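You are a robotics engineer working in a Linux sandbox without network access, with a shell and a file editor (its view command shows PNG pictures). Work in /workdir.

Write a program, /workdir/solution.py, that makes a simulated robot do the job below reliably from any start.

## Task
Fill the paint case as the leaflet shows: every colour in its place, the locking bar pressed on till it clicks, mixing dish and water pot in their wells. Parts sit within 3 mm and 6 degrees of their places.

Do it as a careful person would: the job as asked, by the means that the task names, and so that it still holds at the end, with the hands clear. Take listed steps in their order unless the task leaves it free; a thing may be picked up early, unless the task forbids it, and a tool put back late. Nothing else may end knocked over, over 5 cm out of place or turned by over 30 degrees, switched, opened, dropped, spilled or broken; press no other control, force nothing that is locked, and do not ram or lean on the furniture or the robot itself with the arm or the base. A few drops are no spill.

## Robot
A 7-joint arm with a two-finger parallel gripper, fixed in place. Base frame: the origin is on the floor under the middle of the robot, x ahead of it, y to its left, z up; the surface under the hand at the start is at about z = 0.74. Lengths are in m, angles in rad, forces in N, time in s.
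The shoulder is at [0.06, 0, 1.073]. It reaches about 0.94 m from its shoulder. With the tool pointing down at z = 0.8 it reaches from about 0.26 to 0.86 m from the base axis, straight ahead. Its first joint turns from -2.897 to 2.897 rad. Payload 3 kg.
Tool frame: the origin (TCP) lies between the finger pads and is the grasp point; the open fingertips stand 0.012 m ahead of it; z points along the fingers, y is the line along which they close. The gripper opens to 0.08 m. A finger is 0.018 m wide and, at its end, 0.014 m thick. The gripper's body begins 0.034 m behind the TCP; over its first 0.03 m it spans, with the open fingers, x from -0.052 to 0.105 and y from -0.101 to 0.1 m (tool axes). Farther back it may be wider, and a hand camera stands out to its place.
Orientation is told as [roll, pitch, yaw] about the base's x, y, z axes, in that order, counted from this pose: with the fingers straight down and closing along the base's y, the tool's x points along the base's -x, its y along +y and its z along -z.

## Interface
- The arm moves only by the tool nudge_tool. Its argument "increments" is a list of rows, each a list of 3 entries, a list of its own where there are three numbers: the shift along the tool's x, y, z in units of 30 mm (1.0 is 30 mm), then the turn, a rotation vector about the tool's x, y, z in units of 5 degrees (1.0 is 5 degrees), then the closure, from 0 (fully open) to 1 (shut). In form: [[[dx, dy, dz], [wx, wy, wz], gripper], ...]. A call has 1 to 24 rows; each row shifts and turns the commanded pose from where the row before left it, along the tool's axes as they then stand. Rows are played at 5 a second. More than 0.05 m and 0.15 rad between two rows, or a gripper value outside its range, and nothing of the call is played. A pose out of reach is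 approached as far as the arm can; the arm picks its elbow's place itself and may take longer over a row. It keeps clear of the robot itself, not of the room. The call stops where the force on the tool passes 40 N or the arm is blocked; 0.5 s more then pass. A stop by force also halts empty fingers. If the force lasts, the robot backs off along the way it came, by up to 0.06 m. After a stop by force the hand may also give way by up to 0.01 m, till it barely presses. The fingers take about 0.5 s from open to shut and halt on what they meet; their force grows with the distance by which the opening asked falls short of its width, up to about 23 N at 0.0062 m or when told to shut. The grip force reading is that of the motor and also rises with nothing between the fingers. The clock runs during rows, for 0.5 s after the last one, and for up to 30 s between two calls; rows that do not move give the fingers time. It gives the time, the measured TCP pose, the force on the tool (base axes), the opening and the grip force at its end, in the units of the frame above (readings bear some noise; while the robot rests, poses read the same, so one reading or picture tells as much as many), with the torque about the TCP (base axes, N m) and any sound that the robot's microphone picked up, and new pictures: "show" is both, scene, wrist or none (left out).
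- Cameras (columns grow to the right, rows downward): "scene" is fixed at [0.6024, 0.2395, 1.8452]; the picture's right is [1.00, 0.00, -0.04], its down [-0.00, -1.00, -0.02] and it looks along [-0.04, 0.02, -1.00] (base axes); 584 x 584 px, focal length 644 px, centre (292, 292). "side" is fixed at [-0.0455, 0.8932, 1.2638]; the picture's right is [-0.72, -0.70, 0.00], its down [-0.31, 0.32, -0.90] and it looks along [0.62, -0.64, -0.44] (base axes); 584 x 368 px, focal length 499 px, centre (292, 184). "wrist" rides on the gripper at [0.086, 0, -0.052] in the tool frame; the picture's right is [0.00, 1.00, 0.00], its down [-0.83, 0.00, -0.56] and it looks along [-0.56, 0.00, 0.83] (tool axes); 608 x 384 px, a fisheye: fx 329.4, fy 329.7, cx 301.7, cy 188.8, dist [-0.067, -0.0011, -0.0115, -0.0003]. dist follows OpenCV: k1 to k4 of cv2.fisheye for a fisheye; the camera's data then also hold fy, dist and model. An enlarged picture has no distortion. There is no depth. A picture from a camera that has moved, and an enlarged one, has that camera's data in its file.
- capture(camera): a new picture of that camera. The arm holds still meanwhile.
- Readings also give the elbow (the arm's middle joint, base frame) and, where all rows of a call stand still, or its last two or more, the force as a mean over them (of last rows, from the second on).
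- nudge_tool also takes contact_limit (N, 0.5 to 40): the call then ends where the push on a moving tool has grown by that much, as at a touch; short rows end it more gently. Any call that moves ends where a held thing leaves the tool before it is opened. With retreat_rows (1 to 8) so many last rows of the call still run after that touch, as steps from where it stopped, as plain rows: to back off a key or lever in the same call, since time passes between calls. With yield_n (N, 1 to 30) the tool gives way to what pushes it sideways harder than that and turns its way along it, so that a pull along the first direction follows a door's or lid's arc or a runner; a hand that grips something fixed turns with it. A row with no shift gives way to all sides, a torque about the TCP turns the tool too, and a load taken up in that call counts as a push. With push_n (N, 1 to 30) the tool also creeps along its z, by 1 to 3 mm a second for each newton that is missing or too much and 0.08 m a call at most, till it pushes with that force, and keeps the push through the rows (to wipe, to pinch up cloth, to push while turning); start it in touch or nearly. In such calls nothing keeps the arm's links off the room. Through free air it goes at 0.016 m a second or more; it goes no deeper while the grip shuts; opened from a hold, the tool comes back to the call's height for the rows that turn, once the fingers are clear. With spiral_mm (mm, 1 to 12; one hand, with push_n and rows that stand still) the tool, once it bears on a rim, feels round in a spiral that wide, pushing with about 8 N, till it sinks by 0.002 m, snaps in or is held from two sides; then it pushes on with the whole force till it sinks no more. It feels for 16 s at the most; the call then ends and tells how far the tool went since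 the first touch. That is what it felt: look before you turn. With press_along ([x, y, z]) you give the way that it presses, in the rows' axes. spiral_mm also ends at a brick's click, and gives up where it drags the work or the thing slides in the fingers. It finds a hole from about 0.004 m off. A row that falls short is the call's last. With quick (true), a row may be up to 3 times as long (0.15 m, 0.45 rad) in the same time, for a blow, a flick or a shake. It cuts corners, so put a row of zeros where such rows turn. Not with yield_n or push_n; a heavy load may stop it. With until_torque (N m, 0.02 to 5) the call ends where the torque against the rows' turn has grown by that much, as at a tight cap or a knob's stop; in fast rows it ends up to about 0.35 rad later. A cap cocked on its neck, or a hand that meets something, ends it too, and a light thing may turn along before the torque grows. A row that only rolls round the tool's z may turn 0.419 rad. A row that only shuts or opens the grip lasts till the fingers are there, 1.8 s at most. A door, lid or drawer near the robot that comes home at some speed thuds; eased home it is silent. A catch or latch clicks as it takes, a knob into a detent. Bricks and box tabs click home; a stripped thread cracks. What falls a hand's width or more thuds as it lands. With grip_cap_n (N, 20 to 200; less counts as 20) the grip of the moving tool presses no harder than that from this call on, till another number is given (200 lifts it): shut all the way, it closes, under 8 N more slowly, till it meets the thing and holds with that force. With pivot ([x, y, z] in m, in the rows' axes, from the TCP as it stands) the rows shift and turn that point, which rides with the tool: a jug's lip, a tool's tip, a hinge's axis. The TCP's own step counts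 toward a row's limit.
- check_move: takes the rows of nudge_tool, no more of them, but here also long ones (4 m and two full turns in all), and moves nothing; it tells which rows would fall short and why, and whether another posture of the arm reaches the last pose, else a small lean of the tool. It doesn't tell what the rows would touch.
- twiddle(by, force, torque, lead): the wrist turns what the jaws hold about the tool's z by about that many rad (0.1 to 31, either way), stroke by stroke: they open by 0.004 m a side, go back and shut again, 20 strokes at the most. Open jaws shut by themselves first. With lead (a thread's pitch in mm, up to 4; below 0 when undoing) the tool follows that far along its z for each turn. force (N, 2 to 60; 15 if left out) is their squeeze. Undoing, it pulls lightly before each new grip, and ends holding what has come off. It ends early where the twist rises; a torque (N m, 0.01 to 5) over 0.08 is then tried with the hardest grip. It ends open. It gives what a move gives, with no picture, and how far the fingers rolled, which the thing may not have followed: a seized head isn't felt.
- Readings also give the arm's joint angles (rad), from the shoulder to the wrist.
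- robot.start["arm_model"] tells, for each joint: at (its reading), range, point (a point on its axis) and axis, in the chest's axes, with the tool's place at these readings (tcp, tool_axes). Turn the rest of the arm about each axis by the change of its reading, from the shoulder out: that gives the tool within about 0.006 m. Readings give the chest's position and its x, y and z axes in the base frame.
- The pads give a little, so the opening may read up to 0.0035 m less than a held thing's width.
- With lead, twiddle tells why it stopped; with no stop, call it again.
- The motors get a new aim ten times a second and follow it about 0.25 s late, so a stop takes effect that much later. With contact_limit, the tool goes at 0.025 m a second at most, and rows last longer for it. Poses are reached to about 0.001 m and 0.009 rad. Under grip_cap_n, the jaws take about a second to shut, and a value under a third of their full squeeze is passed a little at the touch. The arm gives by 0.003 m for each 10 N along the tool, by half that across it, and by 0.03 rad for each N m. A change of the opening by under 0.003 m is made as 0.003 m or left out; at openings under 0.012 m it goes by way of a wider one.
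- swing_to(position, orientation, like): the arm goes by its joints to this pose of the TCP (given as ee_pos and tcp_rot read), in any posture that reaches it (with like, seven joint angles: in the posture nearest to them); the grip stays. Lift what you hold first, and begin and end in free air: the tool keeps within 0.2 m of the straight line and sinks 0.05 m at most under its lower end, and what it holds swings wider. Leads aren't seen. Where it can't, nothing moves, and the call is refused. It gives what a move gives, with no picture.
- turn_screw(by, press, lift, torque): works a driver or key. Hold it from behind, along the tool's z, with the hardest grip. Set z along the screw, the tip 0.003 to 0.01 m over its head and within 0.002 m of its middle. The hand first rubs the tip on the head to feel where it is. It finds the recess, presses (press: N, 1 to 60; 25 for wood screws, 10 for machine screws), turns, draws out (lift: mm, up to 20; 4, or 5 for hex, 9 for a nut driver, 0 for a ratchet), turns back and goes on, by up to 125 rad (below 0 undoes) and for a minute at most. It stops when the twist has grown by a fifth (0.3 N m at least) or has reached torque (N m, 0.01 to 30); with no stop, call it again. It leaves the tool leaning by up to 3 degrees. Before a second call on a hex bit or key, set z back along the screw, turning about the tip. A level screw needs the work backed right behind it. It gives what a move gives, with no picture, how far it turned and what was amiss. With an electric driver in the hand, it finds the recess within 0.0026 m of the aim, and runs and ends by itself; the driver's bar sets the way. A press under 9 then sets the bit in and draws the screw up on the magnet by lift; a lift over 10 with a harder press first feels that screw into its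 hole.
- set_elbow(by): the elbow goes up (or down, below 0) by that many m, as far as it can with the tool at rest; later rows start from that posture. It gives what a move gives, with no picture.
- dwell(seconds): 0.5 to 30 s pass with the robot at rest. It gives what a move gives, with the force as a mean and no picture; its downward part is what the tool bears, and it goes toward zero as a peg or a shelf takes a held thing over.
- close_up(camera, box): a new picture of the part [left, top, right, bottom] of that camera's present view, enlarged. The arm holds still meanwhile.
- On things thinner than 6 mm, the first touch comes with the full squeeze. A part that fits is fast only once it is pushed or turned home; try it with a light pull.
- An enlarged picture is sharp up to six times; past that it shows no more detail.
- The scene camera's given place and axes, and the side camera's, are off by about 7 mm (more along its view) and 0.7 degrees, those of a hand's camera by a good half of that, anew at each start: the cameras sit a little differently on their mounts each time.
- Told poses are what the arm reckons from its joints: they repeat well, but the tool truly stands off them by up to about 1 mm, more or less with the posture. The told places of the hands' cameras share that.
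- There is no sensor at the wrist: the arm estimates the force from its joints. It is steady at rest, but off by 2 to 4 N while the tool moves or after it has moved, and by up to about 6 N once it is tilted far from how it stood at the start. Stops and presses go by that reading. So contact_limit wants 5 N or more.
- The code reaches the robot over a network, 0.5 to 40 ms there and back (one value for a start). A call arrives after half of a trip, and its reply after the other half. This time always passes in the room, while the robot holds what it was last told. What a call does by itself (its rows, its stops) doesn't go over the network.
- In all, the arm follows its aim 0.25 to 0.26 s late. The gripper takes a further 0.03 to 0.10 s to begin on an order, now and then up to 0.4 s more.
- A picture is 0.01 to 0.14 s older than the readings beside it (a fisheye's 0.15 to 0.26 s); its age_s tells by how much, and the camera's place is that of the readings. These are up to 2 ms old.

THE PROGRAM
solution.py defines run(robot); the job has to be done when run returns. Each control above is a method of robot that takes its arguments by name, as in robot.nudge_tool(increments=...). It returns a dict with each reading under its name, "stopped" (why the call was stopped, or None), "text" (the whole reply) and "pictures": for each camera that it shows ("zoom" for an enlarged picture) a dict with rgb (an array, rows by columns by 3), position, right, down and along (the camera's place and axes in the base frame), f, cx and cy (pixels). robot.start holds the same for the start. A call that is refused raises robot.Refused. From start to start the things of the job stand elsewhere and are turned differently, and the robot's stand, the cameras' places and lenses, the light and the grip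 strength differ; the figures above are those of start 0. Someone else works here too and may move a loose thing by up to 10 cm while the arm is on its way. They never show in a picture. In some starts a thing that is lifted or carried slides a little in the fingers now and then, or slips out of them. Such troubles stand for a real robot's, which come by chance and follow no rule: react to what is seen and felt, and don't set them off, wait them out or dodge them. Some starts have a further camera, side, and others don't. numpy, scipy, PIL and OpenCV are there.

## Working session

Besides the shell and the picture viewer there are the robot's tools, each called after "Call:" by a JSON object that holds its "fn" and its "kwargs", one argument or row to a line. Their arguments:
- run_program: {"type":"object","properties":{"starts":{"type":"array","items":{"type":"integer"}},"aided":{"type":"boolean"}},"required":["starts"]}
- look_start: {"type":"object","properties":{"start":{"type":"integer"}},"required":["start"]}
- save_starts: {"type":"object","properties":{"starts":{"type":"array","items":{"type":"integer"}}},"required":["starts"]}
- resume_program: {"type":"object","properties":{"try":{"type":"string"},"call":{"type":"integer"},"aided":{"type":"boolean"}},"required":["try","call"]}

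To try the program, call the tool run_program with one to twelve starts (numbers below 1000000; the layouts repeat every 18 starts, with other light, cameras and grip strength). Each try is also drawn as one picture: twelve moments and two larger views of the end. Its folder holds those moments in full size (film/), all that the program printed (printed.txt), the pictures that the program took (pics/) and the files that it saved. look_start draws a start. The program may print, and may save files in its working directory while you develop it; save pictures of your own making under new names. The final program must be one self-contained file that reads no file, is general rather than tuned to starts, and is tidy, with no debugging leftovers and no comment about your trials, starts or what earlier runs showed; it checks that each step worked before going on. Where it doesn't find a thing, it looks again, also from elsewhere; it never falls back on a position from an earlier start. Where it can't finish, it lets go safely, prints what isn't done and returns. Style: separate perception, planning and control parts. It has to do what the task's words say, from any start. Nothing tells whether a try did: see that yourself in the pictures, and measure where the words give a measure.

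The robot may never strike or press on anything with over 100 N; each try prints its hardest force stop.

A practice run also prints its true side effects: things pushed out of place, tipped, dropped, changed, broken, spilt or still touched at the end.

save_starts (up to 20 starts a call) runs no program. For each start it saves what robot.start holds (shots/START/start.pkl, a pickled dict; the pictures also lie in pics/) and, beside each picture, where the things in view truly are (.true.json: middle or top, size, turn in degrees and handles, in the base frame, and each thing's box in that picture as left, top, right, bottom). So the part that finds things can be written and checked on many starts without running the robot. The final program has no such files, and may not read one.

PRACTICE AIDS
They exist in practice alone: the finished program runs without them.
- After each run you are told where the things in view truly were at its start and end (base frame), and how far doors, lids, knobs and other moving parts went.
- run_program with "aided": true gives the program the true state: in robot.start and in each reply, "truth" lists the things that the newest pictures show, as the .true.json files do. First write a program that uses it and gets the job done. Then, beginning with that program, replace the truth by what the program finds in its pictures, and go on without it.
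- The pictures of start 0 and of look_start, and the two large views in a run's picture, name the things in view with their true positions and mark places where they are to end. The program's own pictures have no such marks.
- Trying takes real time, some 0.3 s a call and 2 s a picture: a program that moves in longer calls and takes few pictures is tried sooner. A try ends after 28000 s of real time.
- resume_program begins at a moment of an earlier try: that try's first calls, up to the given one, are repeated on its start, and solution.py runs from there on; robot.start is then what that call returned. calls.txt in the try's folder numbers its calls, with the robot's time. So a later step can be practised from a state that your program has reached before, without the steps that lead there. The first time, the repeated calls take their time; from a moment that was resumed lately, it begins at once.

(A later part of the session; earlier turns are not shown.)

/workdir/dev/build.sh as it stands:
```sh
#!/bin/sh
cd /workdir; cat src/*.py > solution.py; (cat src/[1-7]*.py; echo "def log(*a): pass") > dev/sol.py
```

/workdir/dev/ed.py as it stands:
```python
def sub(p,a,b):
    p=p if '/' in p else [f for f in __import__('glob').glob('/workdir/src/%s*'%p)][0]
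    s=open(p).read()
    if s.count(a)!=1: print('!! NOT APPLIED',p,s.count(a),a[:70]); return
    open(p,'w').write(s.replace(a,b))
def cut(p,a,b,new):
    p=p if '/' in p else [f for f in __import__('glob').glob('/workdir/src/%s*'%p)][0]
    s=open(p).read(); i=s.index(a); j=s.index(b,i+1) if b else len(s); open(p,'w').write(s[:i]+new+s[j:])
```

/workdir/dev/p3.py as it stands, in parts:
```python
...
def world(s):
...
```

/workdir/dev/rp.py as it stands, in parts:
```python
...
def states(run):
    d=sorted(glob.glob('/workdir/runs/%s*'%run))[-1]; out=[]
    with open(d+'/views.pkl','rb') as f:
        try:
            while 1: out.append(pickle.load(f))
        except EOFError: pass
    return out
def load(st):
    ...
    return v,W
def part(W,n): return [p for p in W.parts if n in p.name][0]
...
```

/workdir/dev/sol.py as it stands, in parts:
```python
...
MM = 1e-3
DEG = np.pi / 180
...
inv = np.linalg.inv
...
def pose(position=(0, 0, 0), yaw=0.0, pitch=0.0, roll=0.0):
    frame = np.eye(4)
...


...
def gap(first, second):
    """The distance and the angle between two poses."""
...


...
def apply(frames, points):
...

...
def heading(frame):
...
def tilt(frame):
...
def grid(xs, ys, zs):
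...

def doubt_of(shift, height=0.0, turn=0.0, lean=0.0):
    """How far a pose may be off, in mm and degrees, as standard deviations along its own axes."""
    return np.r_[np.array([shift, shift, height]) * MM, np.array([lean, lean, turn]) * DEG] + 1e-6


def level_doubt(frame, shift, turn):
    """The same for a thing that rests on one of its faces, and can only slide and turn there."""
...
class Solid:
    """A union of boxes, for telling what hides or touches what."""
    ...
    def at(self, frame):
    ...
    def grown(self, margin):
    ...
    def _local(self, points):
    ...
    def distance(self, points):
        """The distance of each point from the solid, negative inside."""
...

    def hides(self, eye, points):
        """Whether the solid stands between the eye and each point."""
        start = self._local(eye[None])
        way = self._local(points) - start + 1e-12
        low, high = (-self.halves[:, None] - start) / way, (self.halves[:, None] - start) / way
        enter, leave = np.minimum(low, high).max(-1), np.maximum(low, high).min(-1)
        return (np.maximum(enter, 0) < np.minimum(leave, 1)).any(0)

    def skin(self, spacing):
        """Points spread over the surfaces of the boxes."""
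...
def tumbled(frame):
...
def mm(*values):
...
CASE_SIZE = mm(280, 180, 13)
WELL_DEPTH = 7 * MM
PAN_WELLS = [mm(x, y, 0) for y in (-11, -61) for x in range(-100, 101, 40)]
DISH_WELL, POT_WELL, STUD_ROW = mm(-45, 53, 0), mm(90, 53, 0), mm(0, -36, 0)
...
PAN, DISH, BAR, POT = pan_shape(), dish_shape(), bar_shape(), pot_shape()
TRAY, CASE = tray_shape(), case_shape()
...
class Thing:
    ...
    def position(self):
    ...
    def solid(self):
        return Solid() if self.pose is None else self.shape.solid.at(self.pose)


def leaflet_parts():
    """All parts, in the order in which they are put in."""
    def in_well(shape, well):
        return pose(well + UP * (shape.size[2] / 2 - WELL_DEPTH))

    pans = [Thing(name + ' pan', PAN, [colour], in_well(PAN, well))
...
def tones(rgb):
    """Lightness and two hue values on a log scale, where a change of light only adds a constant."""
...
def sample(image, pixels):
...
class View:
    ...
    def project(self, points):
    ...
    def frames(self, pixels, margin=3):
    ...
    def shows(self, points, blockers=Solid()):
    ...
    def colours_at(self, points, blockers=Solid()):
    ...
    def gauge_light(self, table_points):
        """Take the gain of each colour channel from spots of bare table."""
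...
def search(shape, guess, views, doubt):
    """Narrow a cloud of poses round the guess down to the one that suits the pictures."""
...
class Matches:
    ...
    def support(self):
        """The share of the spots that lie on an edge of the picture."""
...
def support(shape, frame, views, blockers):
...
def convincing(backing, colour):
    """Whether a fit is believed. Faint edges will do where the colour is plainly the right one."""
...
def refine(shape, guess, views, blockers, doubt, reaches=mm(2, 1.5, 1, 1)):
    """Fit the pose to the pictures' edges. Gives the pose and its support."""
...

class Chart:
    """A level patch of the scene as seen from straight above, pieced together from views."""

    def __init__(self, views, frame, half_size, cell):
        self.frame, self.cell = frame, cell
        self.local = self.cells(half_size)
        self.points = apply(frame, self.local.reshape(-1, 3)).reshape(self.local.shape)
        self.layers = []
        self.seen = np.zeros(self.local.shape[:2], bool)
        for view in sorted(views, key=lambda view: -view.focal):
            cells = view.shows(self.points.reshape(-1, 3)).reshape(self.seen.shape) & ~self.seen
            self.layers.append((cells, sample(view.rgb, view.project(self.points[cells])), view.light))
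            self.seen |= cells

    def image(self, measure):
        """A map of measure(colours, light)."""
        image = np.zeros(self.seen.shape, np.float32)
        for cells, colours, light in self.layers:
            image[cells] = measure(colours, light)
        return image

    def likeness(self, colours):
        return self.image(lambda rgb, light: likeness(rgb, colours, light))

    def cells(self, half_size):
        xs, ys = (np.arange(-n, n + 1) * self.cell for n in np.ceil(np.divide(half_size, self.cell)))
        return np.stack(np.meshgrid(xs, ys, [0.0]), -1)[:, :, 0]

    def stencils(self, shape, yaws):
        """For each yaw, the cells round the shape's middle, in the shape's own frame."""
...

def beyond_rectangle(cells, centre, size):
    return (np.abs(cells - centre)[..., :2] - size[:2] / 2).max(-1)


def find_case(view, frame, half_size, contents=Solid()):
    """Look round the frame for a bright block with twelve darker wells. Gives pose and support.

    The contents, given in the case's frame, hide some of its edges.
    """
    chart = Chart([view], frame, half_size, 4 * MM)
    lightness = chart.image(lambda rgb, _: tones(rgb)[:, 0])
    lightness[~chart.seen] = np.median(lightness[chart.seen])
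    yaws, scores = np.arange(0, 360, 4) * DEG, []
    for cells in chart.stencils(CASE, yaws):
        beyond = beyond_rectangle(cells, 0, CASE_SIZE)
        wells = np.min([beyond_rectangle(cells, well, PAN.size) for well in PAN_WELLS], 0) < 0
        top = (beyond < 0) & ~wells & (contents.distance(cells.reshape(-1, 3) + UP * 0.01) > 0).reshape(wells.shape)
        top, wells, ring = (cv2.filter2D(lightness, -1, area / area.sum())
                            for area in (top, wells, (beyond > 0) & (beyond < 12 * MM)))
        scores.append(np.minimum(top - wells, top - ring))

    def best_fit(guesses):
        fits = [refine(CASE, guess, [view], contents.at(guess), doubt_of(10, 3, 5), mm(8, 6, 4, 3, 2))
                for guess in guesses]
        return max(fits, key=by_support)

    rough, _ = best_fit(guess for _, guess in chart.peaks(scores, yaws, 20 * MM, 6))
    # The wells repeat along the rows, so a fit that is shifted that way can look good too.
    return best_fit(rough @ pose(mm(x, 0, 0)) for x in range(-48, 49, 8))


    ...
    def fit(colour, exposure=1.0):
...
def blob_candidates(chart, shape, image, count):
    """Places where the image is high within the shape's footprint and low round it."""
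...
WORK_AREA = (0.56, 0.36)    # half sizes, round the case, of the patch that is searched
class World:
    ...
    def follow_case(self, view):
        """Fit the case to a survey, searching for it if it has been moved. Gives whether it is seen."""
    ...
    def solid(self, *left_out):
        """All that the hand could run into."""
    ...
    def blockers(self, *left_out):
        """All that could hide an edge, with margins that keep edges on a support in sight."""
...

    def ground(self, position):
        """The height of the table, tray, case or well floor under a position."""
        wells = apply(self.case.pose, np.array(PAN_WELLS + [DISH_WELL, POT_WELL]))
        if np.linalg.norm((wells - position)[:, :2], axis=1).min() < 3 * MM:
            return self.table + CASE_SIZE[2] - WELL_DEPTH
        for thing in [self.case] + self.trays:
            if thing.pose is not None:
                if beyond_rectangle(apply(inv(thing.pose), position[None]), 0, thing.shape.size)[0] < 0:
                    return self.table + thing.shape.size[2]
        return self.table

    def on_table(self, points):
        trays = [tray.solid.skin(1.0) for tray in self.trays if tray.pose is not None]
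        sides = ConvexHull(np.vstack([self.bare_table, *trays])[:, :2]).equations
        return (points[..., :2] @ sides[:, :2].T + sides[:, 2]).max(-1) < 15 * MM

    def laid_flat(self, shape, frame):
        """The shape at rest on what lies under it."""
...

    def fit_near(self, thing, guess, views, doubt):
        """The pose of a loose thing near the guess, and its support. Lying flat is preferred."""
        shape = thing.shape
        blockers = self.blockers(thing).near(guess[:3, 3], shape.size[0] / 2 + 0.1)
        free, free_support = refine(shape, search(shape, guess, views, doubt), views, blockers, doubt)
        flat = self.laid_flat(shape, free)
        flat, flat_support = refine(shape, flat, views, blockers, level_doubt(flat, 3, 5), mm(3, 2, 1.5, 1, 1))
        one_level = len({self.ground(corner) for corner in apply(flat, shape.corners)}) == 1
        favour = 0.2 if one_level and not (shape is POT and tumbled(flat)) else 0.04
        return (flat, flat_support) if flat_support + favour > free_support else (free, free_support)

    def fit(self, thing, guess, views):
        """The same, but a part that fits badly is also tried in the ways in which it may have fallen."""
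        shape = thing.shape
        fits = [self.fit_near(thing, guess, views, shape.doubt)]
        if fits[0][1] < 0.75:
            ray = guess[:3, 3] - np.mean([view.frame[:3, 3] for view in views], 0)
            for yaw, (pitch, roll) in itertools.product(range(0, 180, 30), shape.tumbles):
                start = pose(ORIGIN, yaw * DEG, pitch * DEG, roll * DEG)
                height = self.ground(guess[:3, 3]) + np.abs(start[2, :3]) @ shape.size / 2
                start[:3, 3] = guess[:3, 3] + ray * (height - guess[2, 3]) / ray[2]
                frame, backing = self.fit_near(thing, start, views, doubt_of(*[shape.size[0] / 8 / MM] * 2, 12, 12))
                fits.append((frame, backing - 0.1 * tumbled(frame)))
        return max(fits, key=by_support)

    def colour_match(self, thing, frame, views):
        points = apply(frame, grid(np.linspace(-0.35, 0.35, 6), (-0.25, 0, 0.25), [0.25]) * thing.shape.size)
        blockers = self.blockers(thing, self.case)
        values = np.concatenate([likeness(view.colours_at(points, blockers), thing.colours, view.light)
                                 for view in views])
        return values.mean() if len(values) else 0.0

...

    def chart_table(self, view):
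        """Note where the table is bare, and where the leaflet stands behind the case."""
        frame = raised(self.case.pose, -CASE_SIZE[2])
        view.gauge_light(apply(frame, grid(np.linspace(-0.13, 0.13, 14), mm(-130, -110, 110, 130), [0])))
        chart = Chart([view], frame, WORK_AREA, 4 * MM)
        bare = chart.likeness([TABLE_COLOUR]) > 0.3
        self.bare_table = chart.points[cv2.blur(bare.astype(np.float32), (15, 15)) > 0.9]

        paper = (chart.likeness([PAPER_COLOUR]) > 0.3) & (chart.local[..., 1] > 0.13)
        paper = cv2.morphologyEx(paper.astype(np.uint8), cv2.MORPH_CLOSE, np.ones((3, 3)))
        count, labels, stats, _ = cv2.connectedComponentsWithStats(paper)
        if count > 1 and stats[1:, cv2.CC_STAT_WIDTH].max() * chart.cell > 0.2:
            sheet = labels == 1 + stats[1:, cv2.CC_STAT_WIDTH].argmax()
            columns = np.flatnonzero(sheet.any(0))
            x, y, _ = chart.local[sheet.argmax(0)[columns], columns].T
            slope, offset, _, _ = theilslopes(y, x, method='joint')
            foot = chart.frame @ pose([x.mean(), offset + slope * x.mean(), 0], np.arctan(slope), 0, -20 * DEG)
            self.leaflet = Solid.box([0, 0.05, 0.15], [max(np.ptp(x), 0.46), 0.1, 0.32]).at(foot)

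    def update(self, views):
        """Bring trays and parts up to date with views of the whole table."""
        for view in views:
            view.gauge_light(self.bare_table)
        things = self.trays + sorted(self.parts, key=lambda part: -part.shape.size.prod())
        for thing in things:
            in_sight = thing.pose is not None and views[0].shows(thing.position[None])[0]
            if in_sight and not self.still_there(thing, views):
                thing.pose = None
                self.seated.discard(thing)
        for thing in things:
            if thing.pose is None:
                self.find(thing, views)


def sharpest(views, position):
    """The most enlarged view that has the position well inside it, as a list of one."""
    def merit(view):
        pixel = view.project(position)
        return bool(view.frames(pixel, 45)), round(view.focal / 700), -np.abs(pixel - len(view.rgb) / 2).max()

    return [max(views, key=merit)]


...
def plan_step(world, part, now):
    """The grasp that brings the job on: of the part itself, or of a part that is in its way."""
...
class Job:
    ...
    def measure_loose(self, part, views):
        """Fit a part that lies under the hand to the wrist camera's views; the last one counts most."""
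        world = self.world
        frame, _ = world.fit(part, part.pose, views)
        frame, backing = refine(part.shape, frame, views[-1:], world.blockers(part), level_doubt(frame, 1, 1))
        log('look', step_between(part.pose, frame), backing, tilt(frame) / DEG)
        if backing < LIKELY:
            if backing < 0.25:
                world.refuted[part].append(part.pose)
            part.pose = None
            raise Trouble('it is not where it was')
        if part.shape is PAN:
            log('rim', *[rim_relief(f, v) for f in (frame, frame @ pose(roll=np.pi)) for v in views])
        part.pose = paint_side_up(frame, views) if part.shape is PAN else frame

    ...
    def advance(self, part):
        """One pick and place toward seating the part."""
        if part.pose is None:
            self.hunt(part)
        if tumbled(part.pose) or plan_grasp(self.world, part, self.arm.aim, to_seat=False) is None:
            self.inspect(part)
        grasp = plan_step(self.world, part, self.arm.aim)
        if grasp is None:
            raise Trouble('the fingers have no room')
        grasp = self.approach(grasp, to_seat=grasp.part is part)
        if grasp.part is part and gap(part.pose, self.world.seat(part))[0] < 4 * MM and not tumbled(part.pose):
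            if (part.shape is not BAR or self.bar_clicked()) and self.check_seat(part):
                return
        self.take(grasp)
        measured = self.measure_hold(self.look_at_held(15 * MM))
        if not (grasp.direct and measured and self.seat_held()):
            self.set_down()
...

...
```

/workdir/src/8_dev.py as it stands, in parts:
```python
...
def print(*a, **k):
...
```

```bash
cd /workdir && sed -n '/grey pan: the arm did not/,$p' runs/023_start4/log.txt | grep -v '   go\|elbow' | cut -c1-130 | head -30; echo ......;  sed -n '/== locking bar/,$p' runs/023_start12/log.txt | grep -v '   go\|elbow' | cut -c1-150 | head -130
```

```text
>> grey pan: the arm did not arrive (DROPPED grey pan)
== grey pan 730.7 []
>> grey pan: the fingers have no room
== grey pan 737.1 []
>> grey pan: the fingers have no room
== grey pan 740.8 []
>> grey pan: the fingers have no room
== grey pan 744.5 []
>> grey pan: the fingers have no room
== grey pan 748.2 []
>> grey pan: the fingers have no room
== grey pan 751.9 []
>> grey pan: the fingers have no room
== grey pan 755.6 []
>> grey pan: the fingers have no room
== grey pan 759.3 []
>> grey pan: the fingers have no room
== grey pan 763 []
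>> grey pan: the fingers have no room
== grey pan 766.7 []
>> grey pan: the fingers have no room
== grey pan 770.4 []
>> grey pan: the fingers have no room
== grey pan 774.1 []
>> grey pan: the fingers have no room
== grey pan 778 []
>> grey pan: the fingers have no room
>> Not done: grey pan, black pan, locking bar, mixing dish, water pot
......
== locking bar 933.8 []
  pic 195
    TRUE [-364.9   45.9  -16. ] 90 0 [0.746, 0.768]
look [5.7 -0.1 0.0 | -0.0 -0.0 0.0] 0.9178 4.518e-06
  pic 196
    TRUE [-364.9   45.9  -16. ] 90 0 [0.746, 0.768]
look [-5.3 0.0 0.0 | -0.0 0.0 -0.1] 0.9017 4.754e-06
took [0.5 0.4 -0.1 | -0.2 -0.1 0.1] 0.0113 [45.1 -0.   0. ] True
  pic 197
    TRUE [-364.9   45.9   16. ] 90 0 [0.778, 0.8]
hold [0.0 -0.0 0.7 | -0.2 -0.0 0.2] 0.9779 0.0113
ee_pos: [0.3602, 0.669, 0.8055]
tcp_rot: [0.006, -0.003, 2.352]
wrist_force: [-1.3, 0.4, -0.7]
mean force: [-1.3, 0.37, -0.72]
moment: [-0.16, -0.12, 0.08]
gripper_width: 0.0
gripper_force: 28.2
joint angles: [0.799, 0.99, 0.478, 1.346, -0.494, 0.927, -0.962]
joints allow a turn about the tool's z of: [3.491, -2.793]
chest position: [-0.0, -0.0002, 1.073]
chest axes: [[1.0, 0.0, 0.0], [0.0, 1.0, 0.0], [0.0, 0.0, 1.0]]
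>> locking bar: the arm did not arrive (DROPPED locking bar)
== locking bar 973.8 []
  pic 202
    TRUE [-376.9   33.9  -16. ] 180 0 [0.746, 0.768]
look [-0.4 -0.5 0.0 | -0.0 0.0 0.1] 0.7755 8.538e-07
  pic 203
    TRUE [-376.9   33.9  -16. ] 180 0 [0.746, 0.768]
look [-0.8 0.3 0.0 | 0.0 0.0 -0.1] 0.8322 1.909e-06
took [0.2 0.4 -0.2 | 0.1 0.0 0.3] 0.0113 [134.7  -0.    0. ] True
  pic 204
    TRUE [-376.9   32.5   16. ] 180 0 [0.778, 0.8]
hold [0.5 -0.8 0.5 | 0.2 0.1 0.3] 0.9357 0.0113
ee_pos: [0.5031, 0.4611, 0.818]
tcp_rot: [0.002, 0.002, 2.347]
wrist_force: [-0.9, 0.1, -1.4]
mean force: [-0.87, 0.09, -1.52]
moment: [0.06, -0.09, -0.03]
gripper_width: 0.0
gripper_force: 29.0
joint angles: [0.482, 0.665, 0.34, 1.848, -0.335, 0.686, -1.33]
joints allow a turn about the tool's z of: [4.189, -2.618]
chest position: [-0.0, -0.0002, 1.073]
chest axes: [[1.0, 0.0, 0.0], [0.0, 1.0, 0.0], [0.0, 0.0, 1.0]]
>> locking bar: the arm did not arrive (DROPPED locking bar)
== white pan 1008 ['yellow pan', 'orange pan', 'red pan']
  pic 209
    TRUE [ 1.  -0.3  0. ] 180 0 [0.746, 0.762]
look [0.6 -3.4 9.7 | -0.7 -0.1 0.1] 0.8279 0.7574
  pic 210
    TRUE [ 1.  -0.3  0. ] 180 0 [0.746, 0.762]
look [0.6 0.2 -0.1 | 0.4 0.1 -0.0] 0.9082 0.3881
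took [-0.1 -0.4 -0.2 | -0.1 -0.1 -0.3] 0.0113 [134.9  -0.    0. ] False
  pic 211
    TRUE [ 1.  -0.3  0. ] 180 0 [0.746, 0.762]
hold [-0.0 -1.0 -0.2 | 0.3 0.1 -0.2] 0.9094 0.0113
ee_pos: [0.4155, 0.3834, 0.8026]
tcp_rot: [0.004, 0.0, 2.358]
wrist_force: [-0.3, -0.3, -1.8]
mean force: [-0.27, -0.26, -1.91]
moment: [0.17, -0.04, 0.01]
gripper_width: 0.0
gripper_force: 28.2
joint angles: [0.621, 0.431, 0.182, 2.299, -0.182, 0.429, -1.407]
joints allow a turn about the tool's z of: [4.363, -2.793]
chest position: [-0.0, -0.0002, 1.073]
chest axes: [[1.0, 0.0, 0.0], [0.0, 1.0, 0.0], [0.0, 0.0, 1.0]]
>> locking bar: the arm did not arrive (DROPPED locking bar)
== white pan 1050 ['blue pan', 'teal pan', 'green pan']
  pic 216
    TRUE [ 1.  -0.3  0. ] 180 0 [0.746, 0.762]
look [0.8 -3.0 10.5 | -0.9 -0.3 0.1] 0.7889 0.9855
  pic 217
    TRUE [ 1.  -0.3  0. ] 180 0 [0.746, 0.762]
look [0.3 0.1 -0.2 | 0.5 0.1 -0.1] 0.8708 0.4982
took [-0.3 0.6 -0.9 | -0.1 -0.1 -0.1] 0.0113 [135.1  -0.    0. ] False
  pic 218
    TRUE [ 1.  -0.3  0. ] 180 0 [0.746, 0.762]
hold [-0.3 -1.0 -0.6 | 0.5 0.3 0.0] 0.9438 0.0113
took down [ 1.351e+02 -1.000e-01  5.000e-01] 0.02787
>> locking bar: set down on the table
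== white pan 1101 []
  pic 223
    TRUE [ 1.  -0.3  0. ] 180 0 [0.746, 0.762]
look [-0.5 -0.0 -0.0 | 0.0 0.0 0.1] 0.9048 1.909e-06
rim 0.07105 None
  pic 224
    TRUE [ 1.  -0.3  0. ] 180 0 [0.746, 0.762]
look [0.0 -0.1 0.0 | -0.0 -0.0 0.3] 0.9425 2.415e-06
rim 0.06986 0.1068 None None
took [-0.6 0.4 -0.9 | 0.1 0.3 -0.1] 0.025 [135.5  -0.    0. ] False
  pic 225
    TRUE [-1.1 -2.4 32. ] 180 1 [0.778, 0.795]
hold [-0.6 -0.8 0.3 | 0.4 0.5 -0.0] 0.9598 0.025
ee_pos: [0.3464, 0.3034, 0.794]
tcp_rot: [0.005, 0.016, 2.361]
wrist_force: [-0.2, -0.2, -0.9]
mean force: [-0.18, -0.16, -0.87]
moment: [-0.03, -0.01, 0.02]
gripper_width: 0.0
gripper_force: 31.0
joint angles: [0.599, 0.271, 0.171, 2.641, -0.251, 0.246, -1.353]
joints allow a turn about the tool's z of: [4.363, -2.967]
chest position: [-0.0, -0.0002, 1.073]
chest axes: [[1.0, 0.0, 0.0], [0.0, 1.0, 0.0], [0.0, 0.0, 1.0]]
>> white pan: the arm did not arrive (DROPPED grey pan)
== white pan 1140 []
  pic 230
    TRUE [  90.8 -201.8   -6. ] 197 0 [0.74, 0.756]
look [-0.7 11.4 10.9 | -49.3 59.2 83.5] 0.8499 41.54
rim None None
  pic 231
    TRUE [  90.8 -201.8   -6. ] 197 0 [0.74, 0.756]
look [3.8 -0.9 -0.0 | 0.8 -0.8 -2.9] 0.4026 40.84
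>> white pan: it is not where it was
== white pan 1179 []
>> white pan: the fingers have no room
== white pan 1185 []
>> white pan: the fingers have no room
== white pan 1189 []
>> white pan: the fingers have no room
== white pan 1192 []
>> white pan: the fingers have no room
== white pan 1196 []
>> white pan: the fingers have no room
== white pan 1200 []
>> white pan: the fingers have no room
== white pan 1203 []
>> white pan: the fingers have no room
```

```bash
cd /workdir && python dev/rp.py 023_start1 400 190o 191o 192o 193o 195o 196o 199o 200o && cp v/a.png v/b.png && python - <<'E'
import sys; sys.path.insert(0,'dev')
from rp import *
for r,n in (('023_start1','grey'),('023_start4','grey'),('023_start12','white')):
    S=states(r); print(r,len(S))
    for k in range(len(S)-50,len(S),4):
        v,W=load(S[k]); p=part(W,n)
        print(k,S[k]['cam'], None if p.pose is None else (apply(inv(W.case.pose),p.position[None])[0]/MM, tilt(p.pose)/DEG), len(W.seated))
E
```

```text
023_start1 272
222 scene (array([-99.6, -11.8,   1. ]), np.float64(1.7075472925031877e-06)) 3
226 scene (array([   0.1, -261. ,   27.1]), np.float64(0.18955026483744494)) 3
230 wrist (array([ 60.7, -61. ,   1. ]), np.float64(1.4787793334710982e-06)) 3
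234 scene (array([ 60.7, -61. ,   1. ]), np.float64(1.4787793334710982e-06)) 3
238 scene (array([ 60.7, -61. ,   1. ]), np.float64(1.7075472925031877e-06)) 3
242 scene (array([ 60.7, -61. ,   1. ]), np.float64(2.091309789151873e-06)) 3
246 scene (array([ 60.7, -61. ,   1. ]), np.float64(2.4148365394514667e-06)) 3
250 scene (array([ 60.7, -61. ,   1. ]), np.float64(2.2588727439225506e-06)) 3
254 scene (array([ 60.7, -61. ,   1. ]), np.float64(1.9090959104164224e-06)) 3
258 scene (array([ 60.7, -61. ,   1. ]), np.float64(1.9090959104164224e-06)) 3
262 scene (array([ 60.7, -61. ,   1. ]), np.float64(2.2588727439225506e-06)) 3
266 scene (array([ 60.6, -61. ,   1. ]), np.float64(2.2588727439225506e-06)) 3
270 scene (array([ 60.7, -61. ,   1. ]), np.float64(2.561320938754782e-06)) 3
023_start4 212
162 scene (array([ 39.1, -50.7,  35.3]), np.float64(0.25776347240939507)) 10
166 scene (array([ 51.7, 363.1,  -2.3]), np.float64(53.35622475431623)) 10
170 scene (array([ 51.6, 363.1,  -2.3]), np.float64(53.36618852372656)) 10
174 scene (array([ 51.6, 363.1,  -2.2]), np.float64(53.3702712209514)) 10
178 scene (array([ 51.6, 363. ,  -2.2]), np.float64(53.38457856030614)) 10
182 scene (array([ 51.7, 363. ,  -2.2]), np.float64(53.367644715331835)) 10
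186 scene (array([ 51.6, 363. ,  -2.1]), np.float64(53.390708728452864)) 10
190 scene (array([ 51.6, 363. ,  -2.1]), np.float64(53.40344128700899)) 10
194 scene (array([ 51.6, 363. ,  -2.1]), np.float64(53.41593900048807)) 10
198 scene (array([ 51.6, 363. ,  -2. ]), np.float64(53.424910224857356)) 10
202 scene (array([ 51.6, 362.9,  -2. ]), np.float64(53.43770001114377)) 10
206 scene (array([ 51.5, 362.9,  -1.9]), np.float64(53.43386518730186)) 10
210 scene (array([ 51.5, 362.9,  -1.9]), np.float64(53.43957546269836)) 10
023_start12 272
222 scene (array([118.2, 213.8,  -5. ]), np.float64(0.0)) 3
226 scene (array([118.2, 213.8,  -5. ]), np.float64(0.0)) 3
230 wrist (array([119.8, 213.9,  -5. ]), np.float64(0.0)) 3
234 scene (array([119.7, 213.9,  -5. ]), np.float64(0.0)) 3
238 scene (array([119.7, 213.9,  -5. ]), np.float64(8.537736462515939e-07)) 3
242 scene (array([119.7, 213.9,  -5. ]), np.float64(0.0)) 3
246 scene (array([119.7, 213.9,  -5. ]), np.float64(8.537736462515939e-07)) 3
250 scene (array([119.6, 213.9,  -5. ]), np.float64(1.2074182697257333e-06)) 3
254 scene (array([119.7, 213.9,  -5. ]), np.float64(1.4787793334710982e-06)) 3
258 scene (array([119.6, 213.9,  -5. ]), np.float64(1.7075472925031877e-06)) 3
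262 scene (array([119.7, 213.9,  -5. ]), np.float64(1.9090959104164224e-06)) 3
266 scene (array([119.7, 213.9,  -5. ]), np.float64(2.091309789151873e-06)) 3
270 scene (array([119.7, 213.9,  -5. ]), np.float64(2.091309789151873e-06)) 3
```

View /workdir/v/b.png

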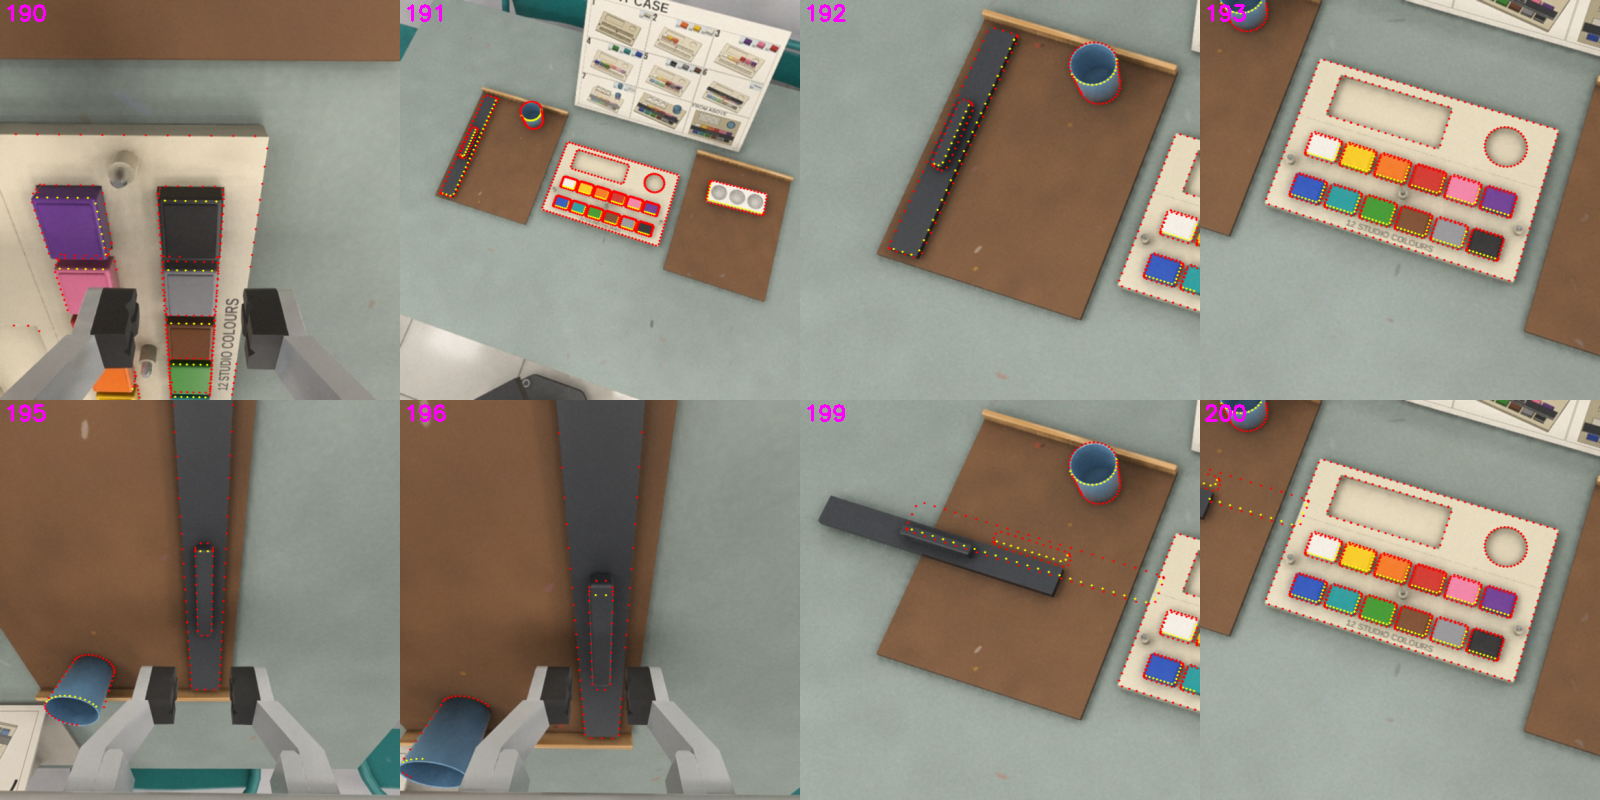

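```bash
cd /workdir && sed -i "s|d=sorted(glob.glob('/workdir/runs/%s\*'%run))\[-1\]|d=sorted(glob.glob('/workdir/runs/%s*'%run))[0]|" dev/rp.py && python dev/rp.py 023_start1 400 190o 191o 192o 193o 194 196 198o 200o && cp v/a.png v/b.png && python dev/rp.py 023_start4 400 162 164 166o 168 && python - <<'E'
import sys; sys.path.insert(0,'dev')
from rp import *
for r,n in (('023_start1','grey'),):
    S=states(r); print(r,len(S))
    for k in range(186,206,2):
        v,W=load(S[k]); p=part(W,n)
        print(k,S[k]['cam'], None if p.pose is None else (apply(inv(W.case.pose),p.position[None])[0]/MM, tilt(p.pose)/DEG), len(W.seated))
E
grep -c 'left the tool' runs/01[45]*/printed.txt | paste -sd' '
```

```text
023_start1 238
186 scene (array([   0.7, -220.2,    0. ]), np.float64(89.99999999999999)) 10
188 scene (array([   0.8, -220.2,    0. ]), np.float64(89.99999999999999)) 10
190 wrist (array([   0.1, -221.5,   -0. ]), np.float64(90.00000000011627)) 10
192 wrist (array([   3.2, -221.1,   -0. ]), np.float64(90.00000000122049)) 10
194 scene None 10
196 scene None 10
198 scene (array([ 34.1, 367.7, -10. ]), np.float64(62.34602387459251)) 10
200 scene (array([ 34.2, 367.7, -10. ]), np.float64(62.34602387459251)) 10
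202 scene (array([ 34. , 367.8, -10. ]), np.float64(62.51900931571274)) 10
204 scene (array([ 34. , 367.8, -10. ]), np.float64(62.51900931571274)) 10
runs/014_start0/printed.txt:0 runs/014_start4/printed.txt:0 runs/014_start5/printed.txt:0 runs/014_start6/printed.txt:1 runs/014_start8/printed.txt:0 runs/014_start9/printed.txt:0 runs/015_start10/printed.txt:0 runs/015_start11/printed.txt:0 runs/015_start12/printed.txt:1 runs/015_start13/printed.txt:0 runs/015_start14/printed.txt:0 runs/015_start15/printed.txt:0 runs/015_start16/printed.txt:0 runs/015_start17/printed.txt:0 runs/015_start7/printed.txt:0 runs/015_start8/printed.txt:0
```

View /workdir/v/b.png

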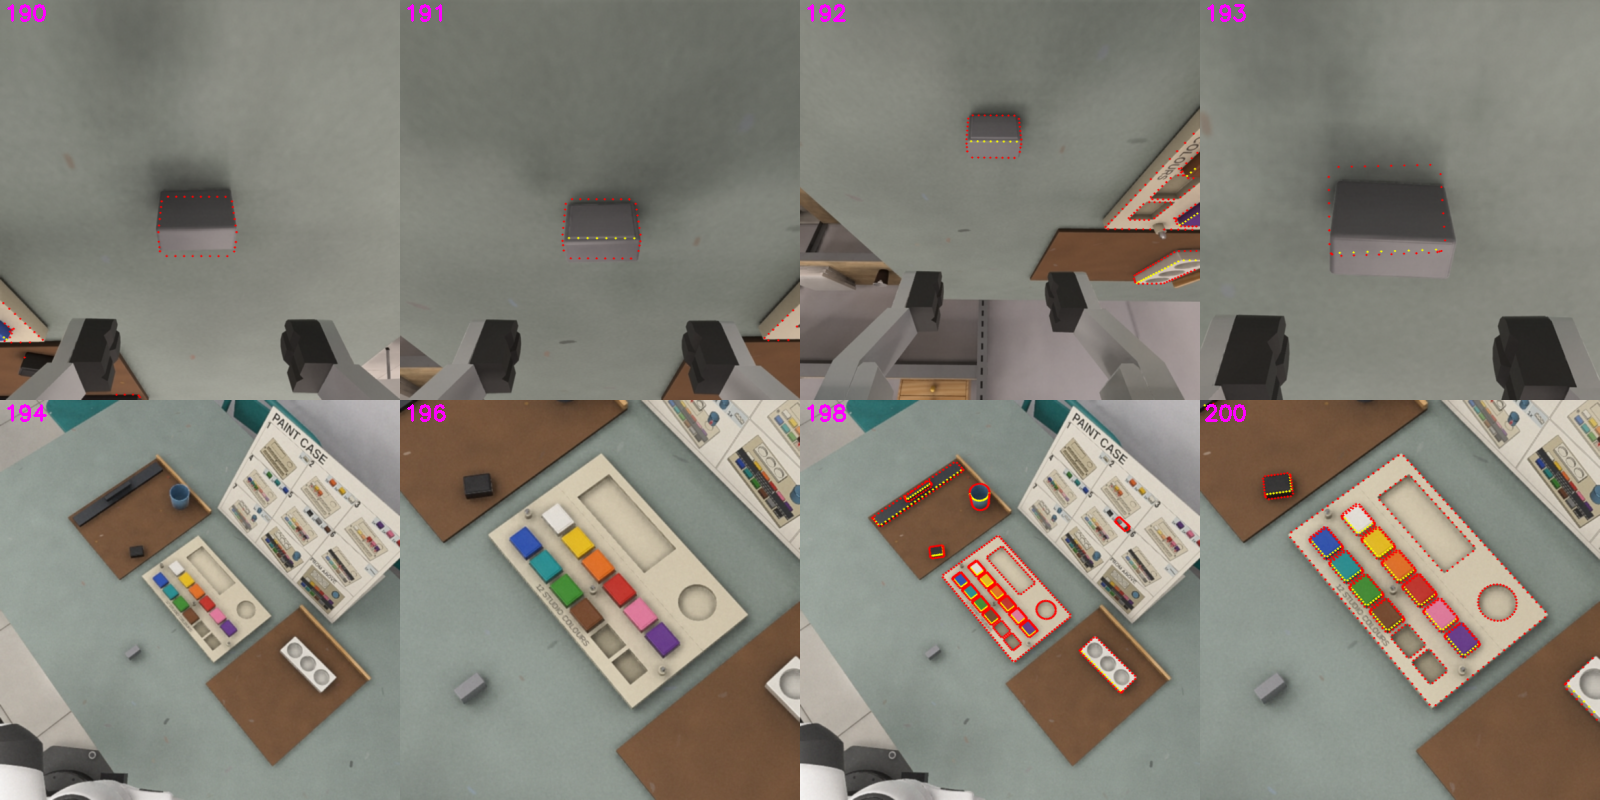

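View /workdir/v/a.png

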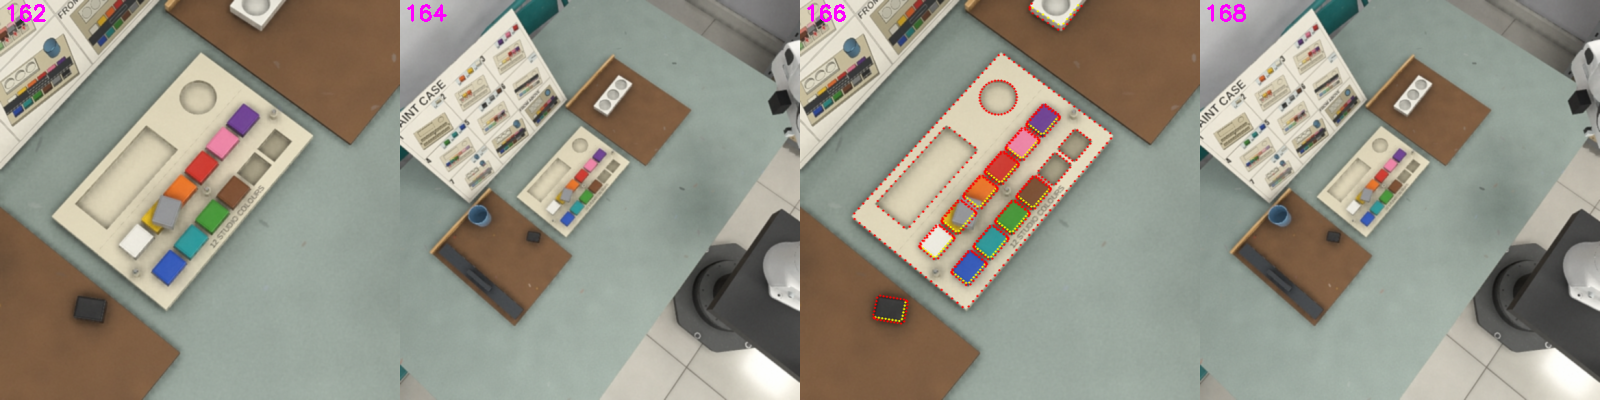

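```bash
cd /workdir && cat > dev/t1.py <<'E'
import sys; sys.path.insert(0,'dev')
from rp import *
S=states('023_start1')
for ks in ([190],[191],[190,191],[192],[193],[192,193]):
    vs=[load(S[k])[0] for k in ks]; W=load(S[min(ks[0]//2*2,192)])[1]; p=part(W,'grey')
    tr=pose([0.498,0.116,0.753])
    g=p.pose; bl=W.blockers(p)
    free,fs=refine(PAN,search(PAN,g,vs,PAN.doubt),vs,bl,PAN.doubt)
    flat=W.laid_flat(PAN,free); flat,ls=refine(PAN,flat,vs,bl,level_doubt(flat,3,5),mm(3,2,1.5,1,1))
    f,b=W.fit(p,g,vs)
    print(ks,W.table,'free',(free[:3,3]-tr[:3,3])/MM,round(tilt(free)/DEG),round(fs,2),'flat',(flat[:3,3]-tr[:3,3])/MM,round(ls,2),'fit',(f[:3,3]-tr[:3,3])/MM,round(tilt(f)/DEG),round(b,2))
E
python dev/t1.py
```

```text
[190] 0.7409092606578789 free [0.2 0.6 0.4] 90 0.78 flat [0.1 0.1 0.9] 0.77 fit [0.1 0.1 0.9] 90 0.77
[191] 0.7409092606578789 free [0.3 1.1 0.5] 95 0.65 flat [0.5 1.4 0.9] 0.6 fit [-0.2 14.9  6.3] 49 0.74
[190, 191] 0.7409092606578789 free [0.3 0.8 0.3] 92 0.7 flat [0.2 0.4 0.9] 0.62 fit [0.2 0.4 0.9] 90 0.62
[192] 0.7409092606578789 free [ 0.8  0.5 -0. ] 92 0.61 flat [0.7 0.9 0.9] 0.55 fit [ 1.6 -0.  -6.6] 48 0.77
[193] 0.7409092606578789 free [0.2 0.7 0.2] 93 0.86 flat [0.2 0.1 0.9] 0.81 fit [0.2 0.1 0.9] 90 0.81
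[192, 193] 0.7409092606578789 free [0.3 0.7 0.1] 93 0.68 flat [0.3 0.3 0.9] 0.6 fit [0.3 0.3 0.9] 90 0.6
```

```bash
cd /workdir && python - <<'E'
import sys; sys.path.insert(0,'dev')
from ed import *
sub('1','''    def hides(self, eye, points):''','''    def top_under(self, position):
        """The height of the highest box under a position, for boxes that stand upright."""
        under = (np.abs(self._local(position[None]))[:, 0] < self.halves)[:, :2].all(1)
        return (self.frames[:, 2, 3] + self.halves[:, 2])[under].max(initial=0)

    def hides(self, eye, points):''')
cut('3','class Chart:','    def cells(self','''class Chart:
    """A level patch of the scene as seen from straight above, pieced together from views."""

    def __init__(self, views, frame, half_size, cell, blockers=Solid()):
        self.frame, self.cell = frame, cell
        self.local = self.cells(half_size)
        self.points = apply(frame, self.local.reshape(-1, 3)).reshape(self.local.shape)
        self.rgb, self.light = np.zeros_like(self.points), np.ones_like(self.points)
        self.seen = np.zeros(self.local.shape[:2], bool)
        for view in sorted(views, key=lambda view: -view.focal):
            cells = ~self.seen
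            cells[~self.seen] = view.shows(self.points[~self.seen], blockers)
            self.rgb[cells], self.light[cells] = sample(view.rgb, view.project(self.points[cells])), view.light
            self.seen |= cells

    def likeness(self, colours, cells=True):
        cells = self.seen & cells
        image = np.zeros(cells.shape, np.float32)
        image[cells] = likeness(self.rgb[cells], colours, self.light[cells])
        return image

''')
sub('3','''    lightness = chart.image(lambda rgb, _: tones(rgb)[:, 0])
''','''    lightness = tones(chart.rgb)[..., 0].copy()
''')
cut('4','    def ground(self','    def on_table','''    def ground(self, position):
        """The height of the table, tray, case, well floor or seated part under a position."""
        parts = sum((part.solid for part in self.seated), Solid()).grown(np.r_[mm(4, 4), 0])
        wells = apply(self.case.pose, np.array(PAN_WELLS + [DISH_WELL, POT_WELL]))
        if np.linalg.norm((wells - position)[:, :2], axis=1).min() < 3 * MM:
            return max(self.table + CASE_SIZE[2] - WELL_DEPTH, parts.top_under(position))
        supports = [thing for thing in [self.case] + self.trays if thing.covers(position[None])[0]]
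        return max([self.table + thing.shape.size[2] for thing in supports] + [self.table, parts.top_under(position)])

''')
cut('4','    def fit_near(self','    def fit(self','''    def flat_odds(self, thing, frame):
        """How much worse a thing may fit lying flat than aslant: it needs something to lean on."""
        corners = apply(frame, thing.shape.corners)
        stepped = len({self.ground(corner) for corner in corners}) > 1 or self.case.covers(corners).any()
        if stepped or thing.shape is POT and tumbled(frame):
            return 0.04
        others = sum((part.solid for part in self.parts if part is not thing), Solid())
        return 0.2 if others.distance(apply(frame, thing.shape.solid.skin(10 * MM))).min() < 8 * MM else 1

    def fit_near(self, thing, guess, views, doubt=None):
        """The pose of a loose thing near the guess, and its support."""
        shape = thing.shape
        doubt = shape.doubt if doubt is None else doubt
        blockers = self.blockers(thing).near(guess[:3, 3], shape.size[0] / 2 + 0.1)
        free = refine(shape, search(shape, guess, views, doubt), views, blockers, doubt)
        flat = self.laid_flat(shape, free[0])
        flat = refine(shape, flat, views, blockers, level_doubt(flat, 3, 5), mm(3, 2, 1.5, 1, 1))
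        return flat if flat[1] + self.flat_odds(thing, flat[0]) > free[1] else free

''')
sub('4','self.fit_near(thing, guess, views, shape.doubt)]','self.fit_near(thing, guess, views)]')
cut('4','    def colour_match(','    def chart_table','''    def colour_match(self, thing, frame, views, if_hidden=0.0):
        points = apply(frame, grid(np.linspace(-0.35, 0.35, 6), (-0.25, 0, 0.25), [0.25]) * thing.shape.size)
        blockers = self.blockers(thing, self.case)
        values = np.concatenate([likeness(view.colours_at(points, blockers), thing.colours, view.light)
                                 for view in views])
        return values.mean() if len(values) > 3 else if_hidden

    def still_there(self, thing, views):
        """Check a thing against a survey, and follow it if it has shifted a little."""
        views = sharpest(views, thing.position)
        if thing in self.seated:
            return self.colour_match(thing, thing.pose, views, if_hidden=1) > 0.2
        thing.pose, backing = refine(thing.shape, thing.pose, views, self.blockers(thing),
                                     level_doubt(thing.pose, 2, 4))
        return convincing(backing, self.colour_match(thing, thing.pose, views))

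    def patches(self, thing, views):
        """The patches of a thing's colour and size in the work area, as (strength, pose)."""
        shape, tray = thing.shape, thing.shape is TRAY
        height = self.table + (3 * MM if tray else 12 * MM + shape.size[2] / 2)
        frame = pose([*self.case.position[:2], height], heading(self.case.pose))
        chart = Chart(views, frame, WORK_AREA, 4 * MM if tray else 2 * MM, Solid() if tray else self.leaflet)
        image = chart.likeness(thing.colours, tray or self.on_table(chart.points))
        for other in self.trays if tray else self.parts:
            cells = other.covers(chart.points)
            if other in self.seated:    # the thing may lie on it
                cells &= chart.likeness(other.colours, cells) > image / 4
            image[cells] = 0
        return [(strength, self.laid_flat(shape, guess))
                for strength, guess in blob_candidates(chart, shape, image, 3) if strength > 0.12]

    def best_patch(self, thing, patches, views, fit):
        """The pose of the thing at the patch that suits it best, or None."""
        best, highest = None, 0
        for strength, guess in patches:
            near = sharpest(views, guess[:3, 3])
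            frame, backing = fit(thing, guess, near)
            colour = self.colour_match(thing, frame, near)
            refuted = any(gap(frame, spot)[0] < 8 * MM for spot in self.refuted[thing])
            if convincing(backing, colour) and not refuted and strength + backing + colour > highest:
                best, highest = frame, strength + backing + colour
        return best

    def find(self, thing, views):
        """Search the whole work area for a thing, upright at first and then fallen over."""
        patches = self.patches(thing, views)
        thing.pose = self.best_patch(thing, patches, views, self.fit_near)
        if thing.pose is None:
            thing.pose = self.best_patch(thing, patches[:2], views, self.fit)
        if thing.shape is TRAY and thing.pose is not None and thing.pose[:3, 1] @ self.case.pose[:3, 1] < 0:
            thing.pose = thing.pose @ pose(yaw=np.pi)

    def doubt_place(self, part, for_good):
        """Forget where a part was thought to be; for good, the next search passes that place over."""
        if for_good:
            self.refuted[part].append(part.pose)
        part.pose = None

''')
cut('4','    def update(self','def sharpest','''    def update(self, views):
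        """Bring trays and parts up to date with a survey; loose ones first, as they may hide others."""
        for view in views:
            view.gauge_light(self.bare_table)
        things = self.trays + sorted(self.parts, key=lambda part: -part.shape.size.prod())
        for group in [[thing for thing in things if (thing in self.seated) == seated] for seated in (False, True)]:
            for thing in group:
                in_sight = thing.pose is not None and views[0].shows(thing.position[None])[0]
                if in_sight and not self.still_there(thing, views):
                    thing.pose = None
                    self.seated.discard(thing)
            for thing in group:
                if thing.pose is None:
                    self.find(thing, views)


''')
sub('2','''        return Solid() if self.pose is None else self.shape.solid.at(self.pose)
''','''        return Solid() if self.pose is None else self.shape.solid.at(self.pose)

    def covers(self, points):
        """Whether each point lies over or under the thing."""
        if self.pose is None:
            return np.zeros(points.shape[:-1], bool)
        return beyond_rectangle(apply(inv(self.pose), points), 0, self.shape.size) < 0
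''')
cut('3','def beyond_rectangle','def find_case','')
sub('1','''def doubt_of(''','''def beyond_rectangle(points, centre, size):
    return (np.abs(points - centre)[..., :2] - size[:2] / 2).max(-1)


def doubt_of(''')
sub('7','''            if backing < 0.25:
                world.refuted[part].append(part.pose)
            part.pose = None
''','''            world.doubt_place(part, for_good=backing < 0.25)
''')
sub('7','''        grasp = plan_step(self.world, part, self.arm.aim)
        if grasp is None:
''','''        grasp = plan_step(self.world, part, self.arm.aim)
        if grasp is None:
            self.world.doubt_place(part, for_good=True)
''')
E
sh dev/build.sh; cat > dev/t2.py <<'E'
import sys,time; sys.path.insert(0,'dev')
from rp import *
def survey(run,k,verbose=True):
    S=states(run); vs=[load(S[k+i])[0] for i in range(4)]; W=load(S[k])[1]
    t=time.time(); W.follow_case(vs[0]); W.chart_table(vs[0]); W.update(vs)
    print(run,k,'%.1fs'%(time.time()-t),'seated',len(W.seated),[(p.name[:6], None if p.pose is None else ((apply(inv(W.case.pose),p.position[None])[0]/MM).round().tolist(), round(tilt(p.pose)/DEG))) for p in W.parts if p not in W.seated])
    return W
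if __name__=='__main__':
    survey('023_start1',194); survey('023_start4',160); survey('023_start12',205); 
E
python dev/t1.py; python dev/t2.py
```

```text
[190] 0.7409092606578789 free [0.2 0.6 0.4] 90 0.78 flat [0.1 0.1 0.9] 0.77 fit [0.1 0.1 0.9] 90 0.77
[191] 0.7409092606578789 free [0.3 1.1 0.5] 95 0.65 flat [0.5 1.4 0.9] 0.6 fit [0.5 1.4 0.9] 90 0.6
[190, 191] 0.7409092606578789 free [0.3 0.8 0.3] 92 0.7 flat [0.2 0.4 0.9] 0.62 fit [0.2 0.4 0.9] 90 0.62
[192] 0.7409092606578789 free [ 0.8  0.5 -0. ] 92 0.61 flat [0.7 0.9 0.9] 0.55 fit [0.7 0.9 0.9] 90 0.55
[193] 0.7409092606578789 free [0.2 0.7 0.2] 93 0.86 flat [0.2 0.1 0.9] 0.81 fit [0.2 0.1 0.9] 90 0.81
[192, 193] 0.7409092606578789 free [0.3 0.7 0.1] 93 0.68 flat [0.3 0.3 0.9] 0.6 fit [0.3 0.3 0.9] 90 0.6
023_start1 194 3.1s seated 10 [('grey p', ([5.0, -221.0, -0.0], 90)), ('black ', ([-201.0, -60.0, 1.0], 0)), ('lockin', ([-372.0, 5.0, 4.0], 0)), ('mixing', ([280.0, 75.0, 1.0], 0)), ('water ', ([-249.0, 117.0, 18.0], 0))]
023_start4 160 0.5s seated 10 [('grey p', ([-52.0, -19.0, 17.0], 0)), ('black ', ([-195.0, -22.0, 1.0], 0)), ('lockin', ([-369.0, 10.0, 4.0], 0)), ('mixing', ([276.0, 79.0, 1.0], 0)), ('water ', ([-244.0, 121.0, 18.0], 0))]
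023_start12 205 1.0s seated 12 [('lockin', ([-74.0, -14.0, 20.0], 0)), ('mixing', ([280.0, 75.0, 1.0], 0)), ('water ', ([-241.0, 121.0, 18.0], 0))]
```

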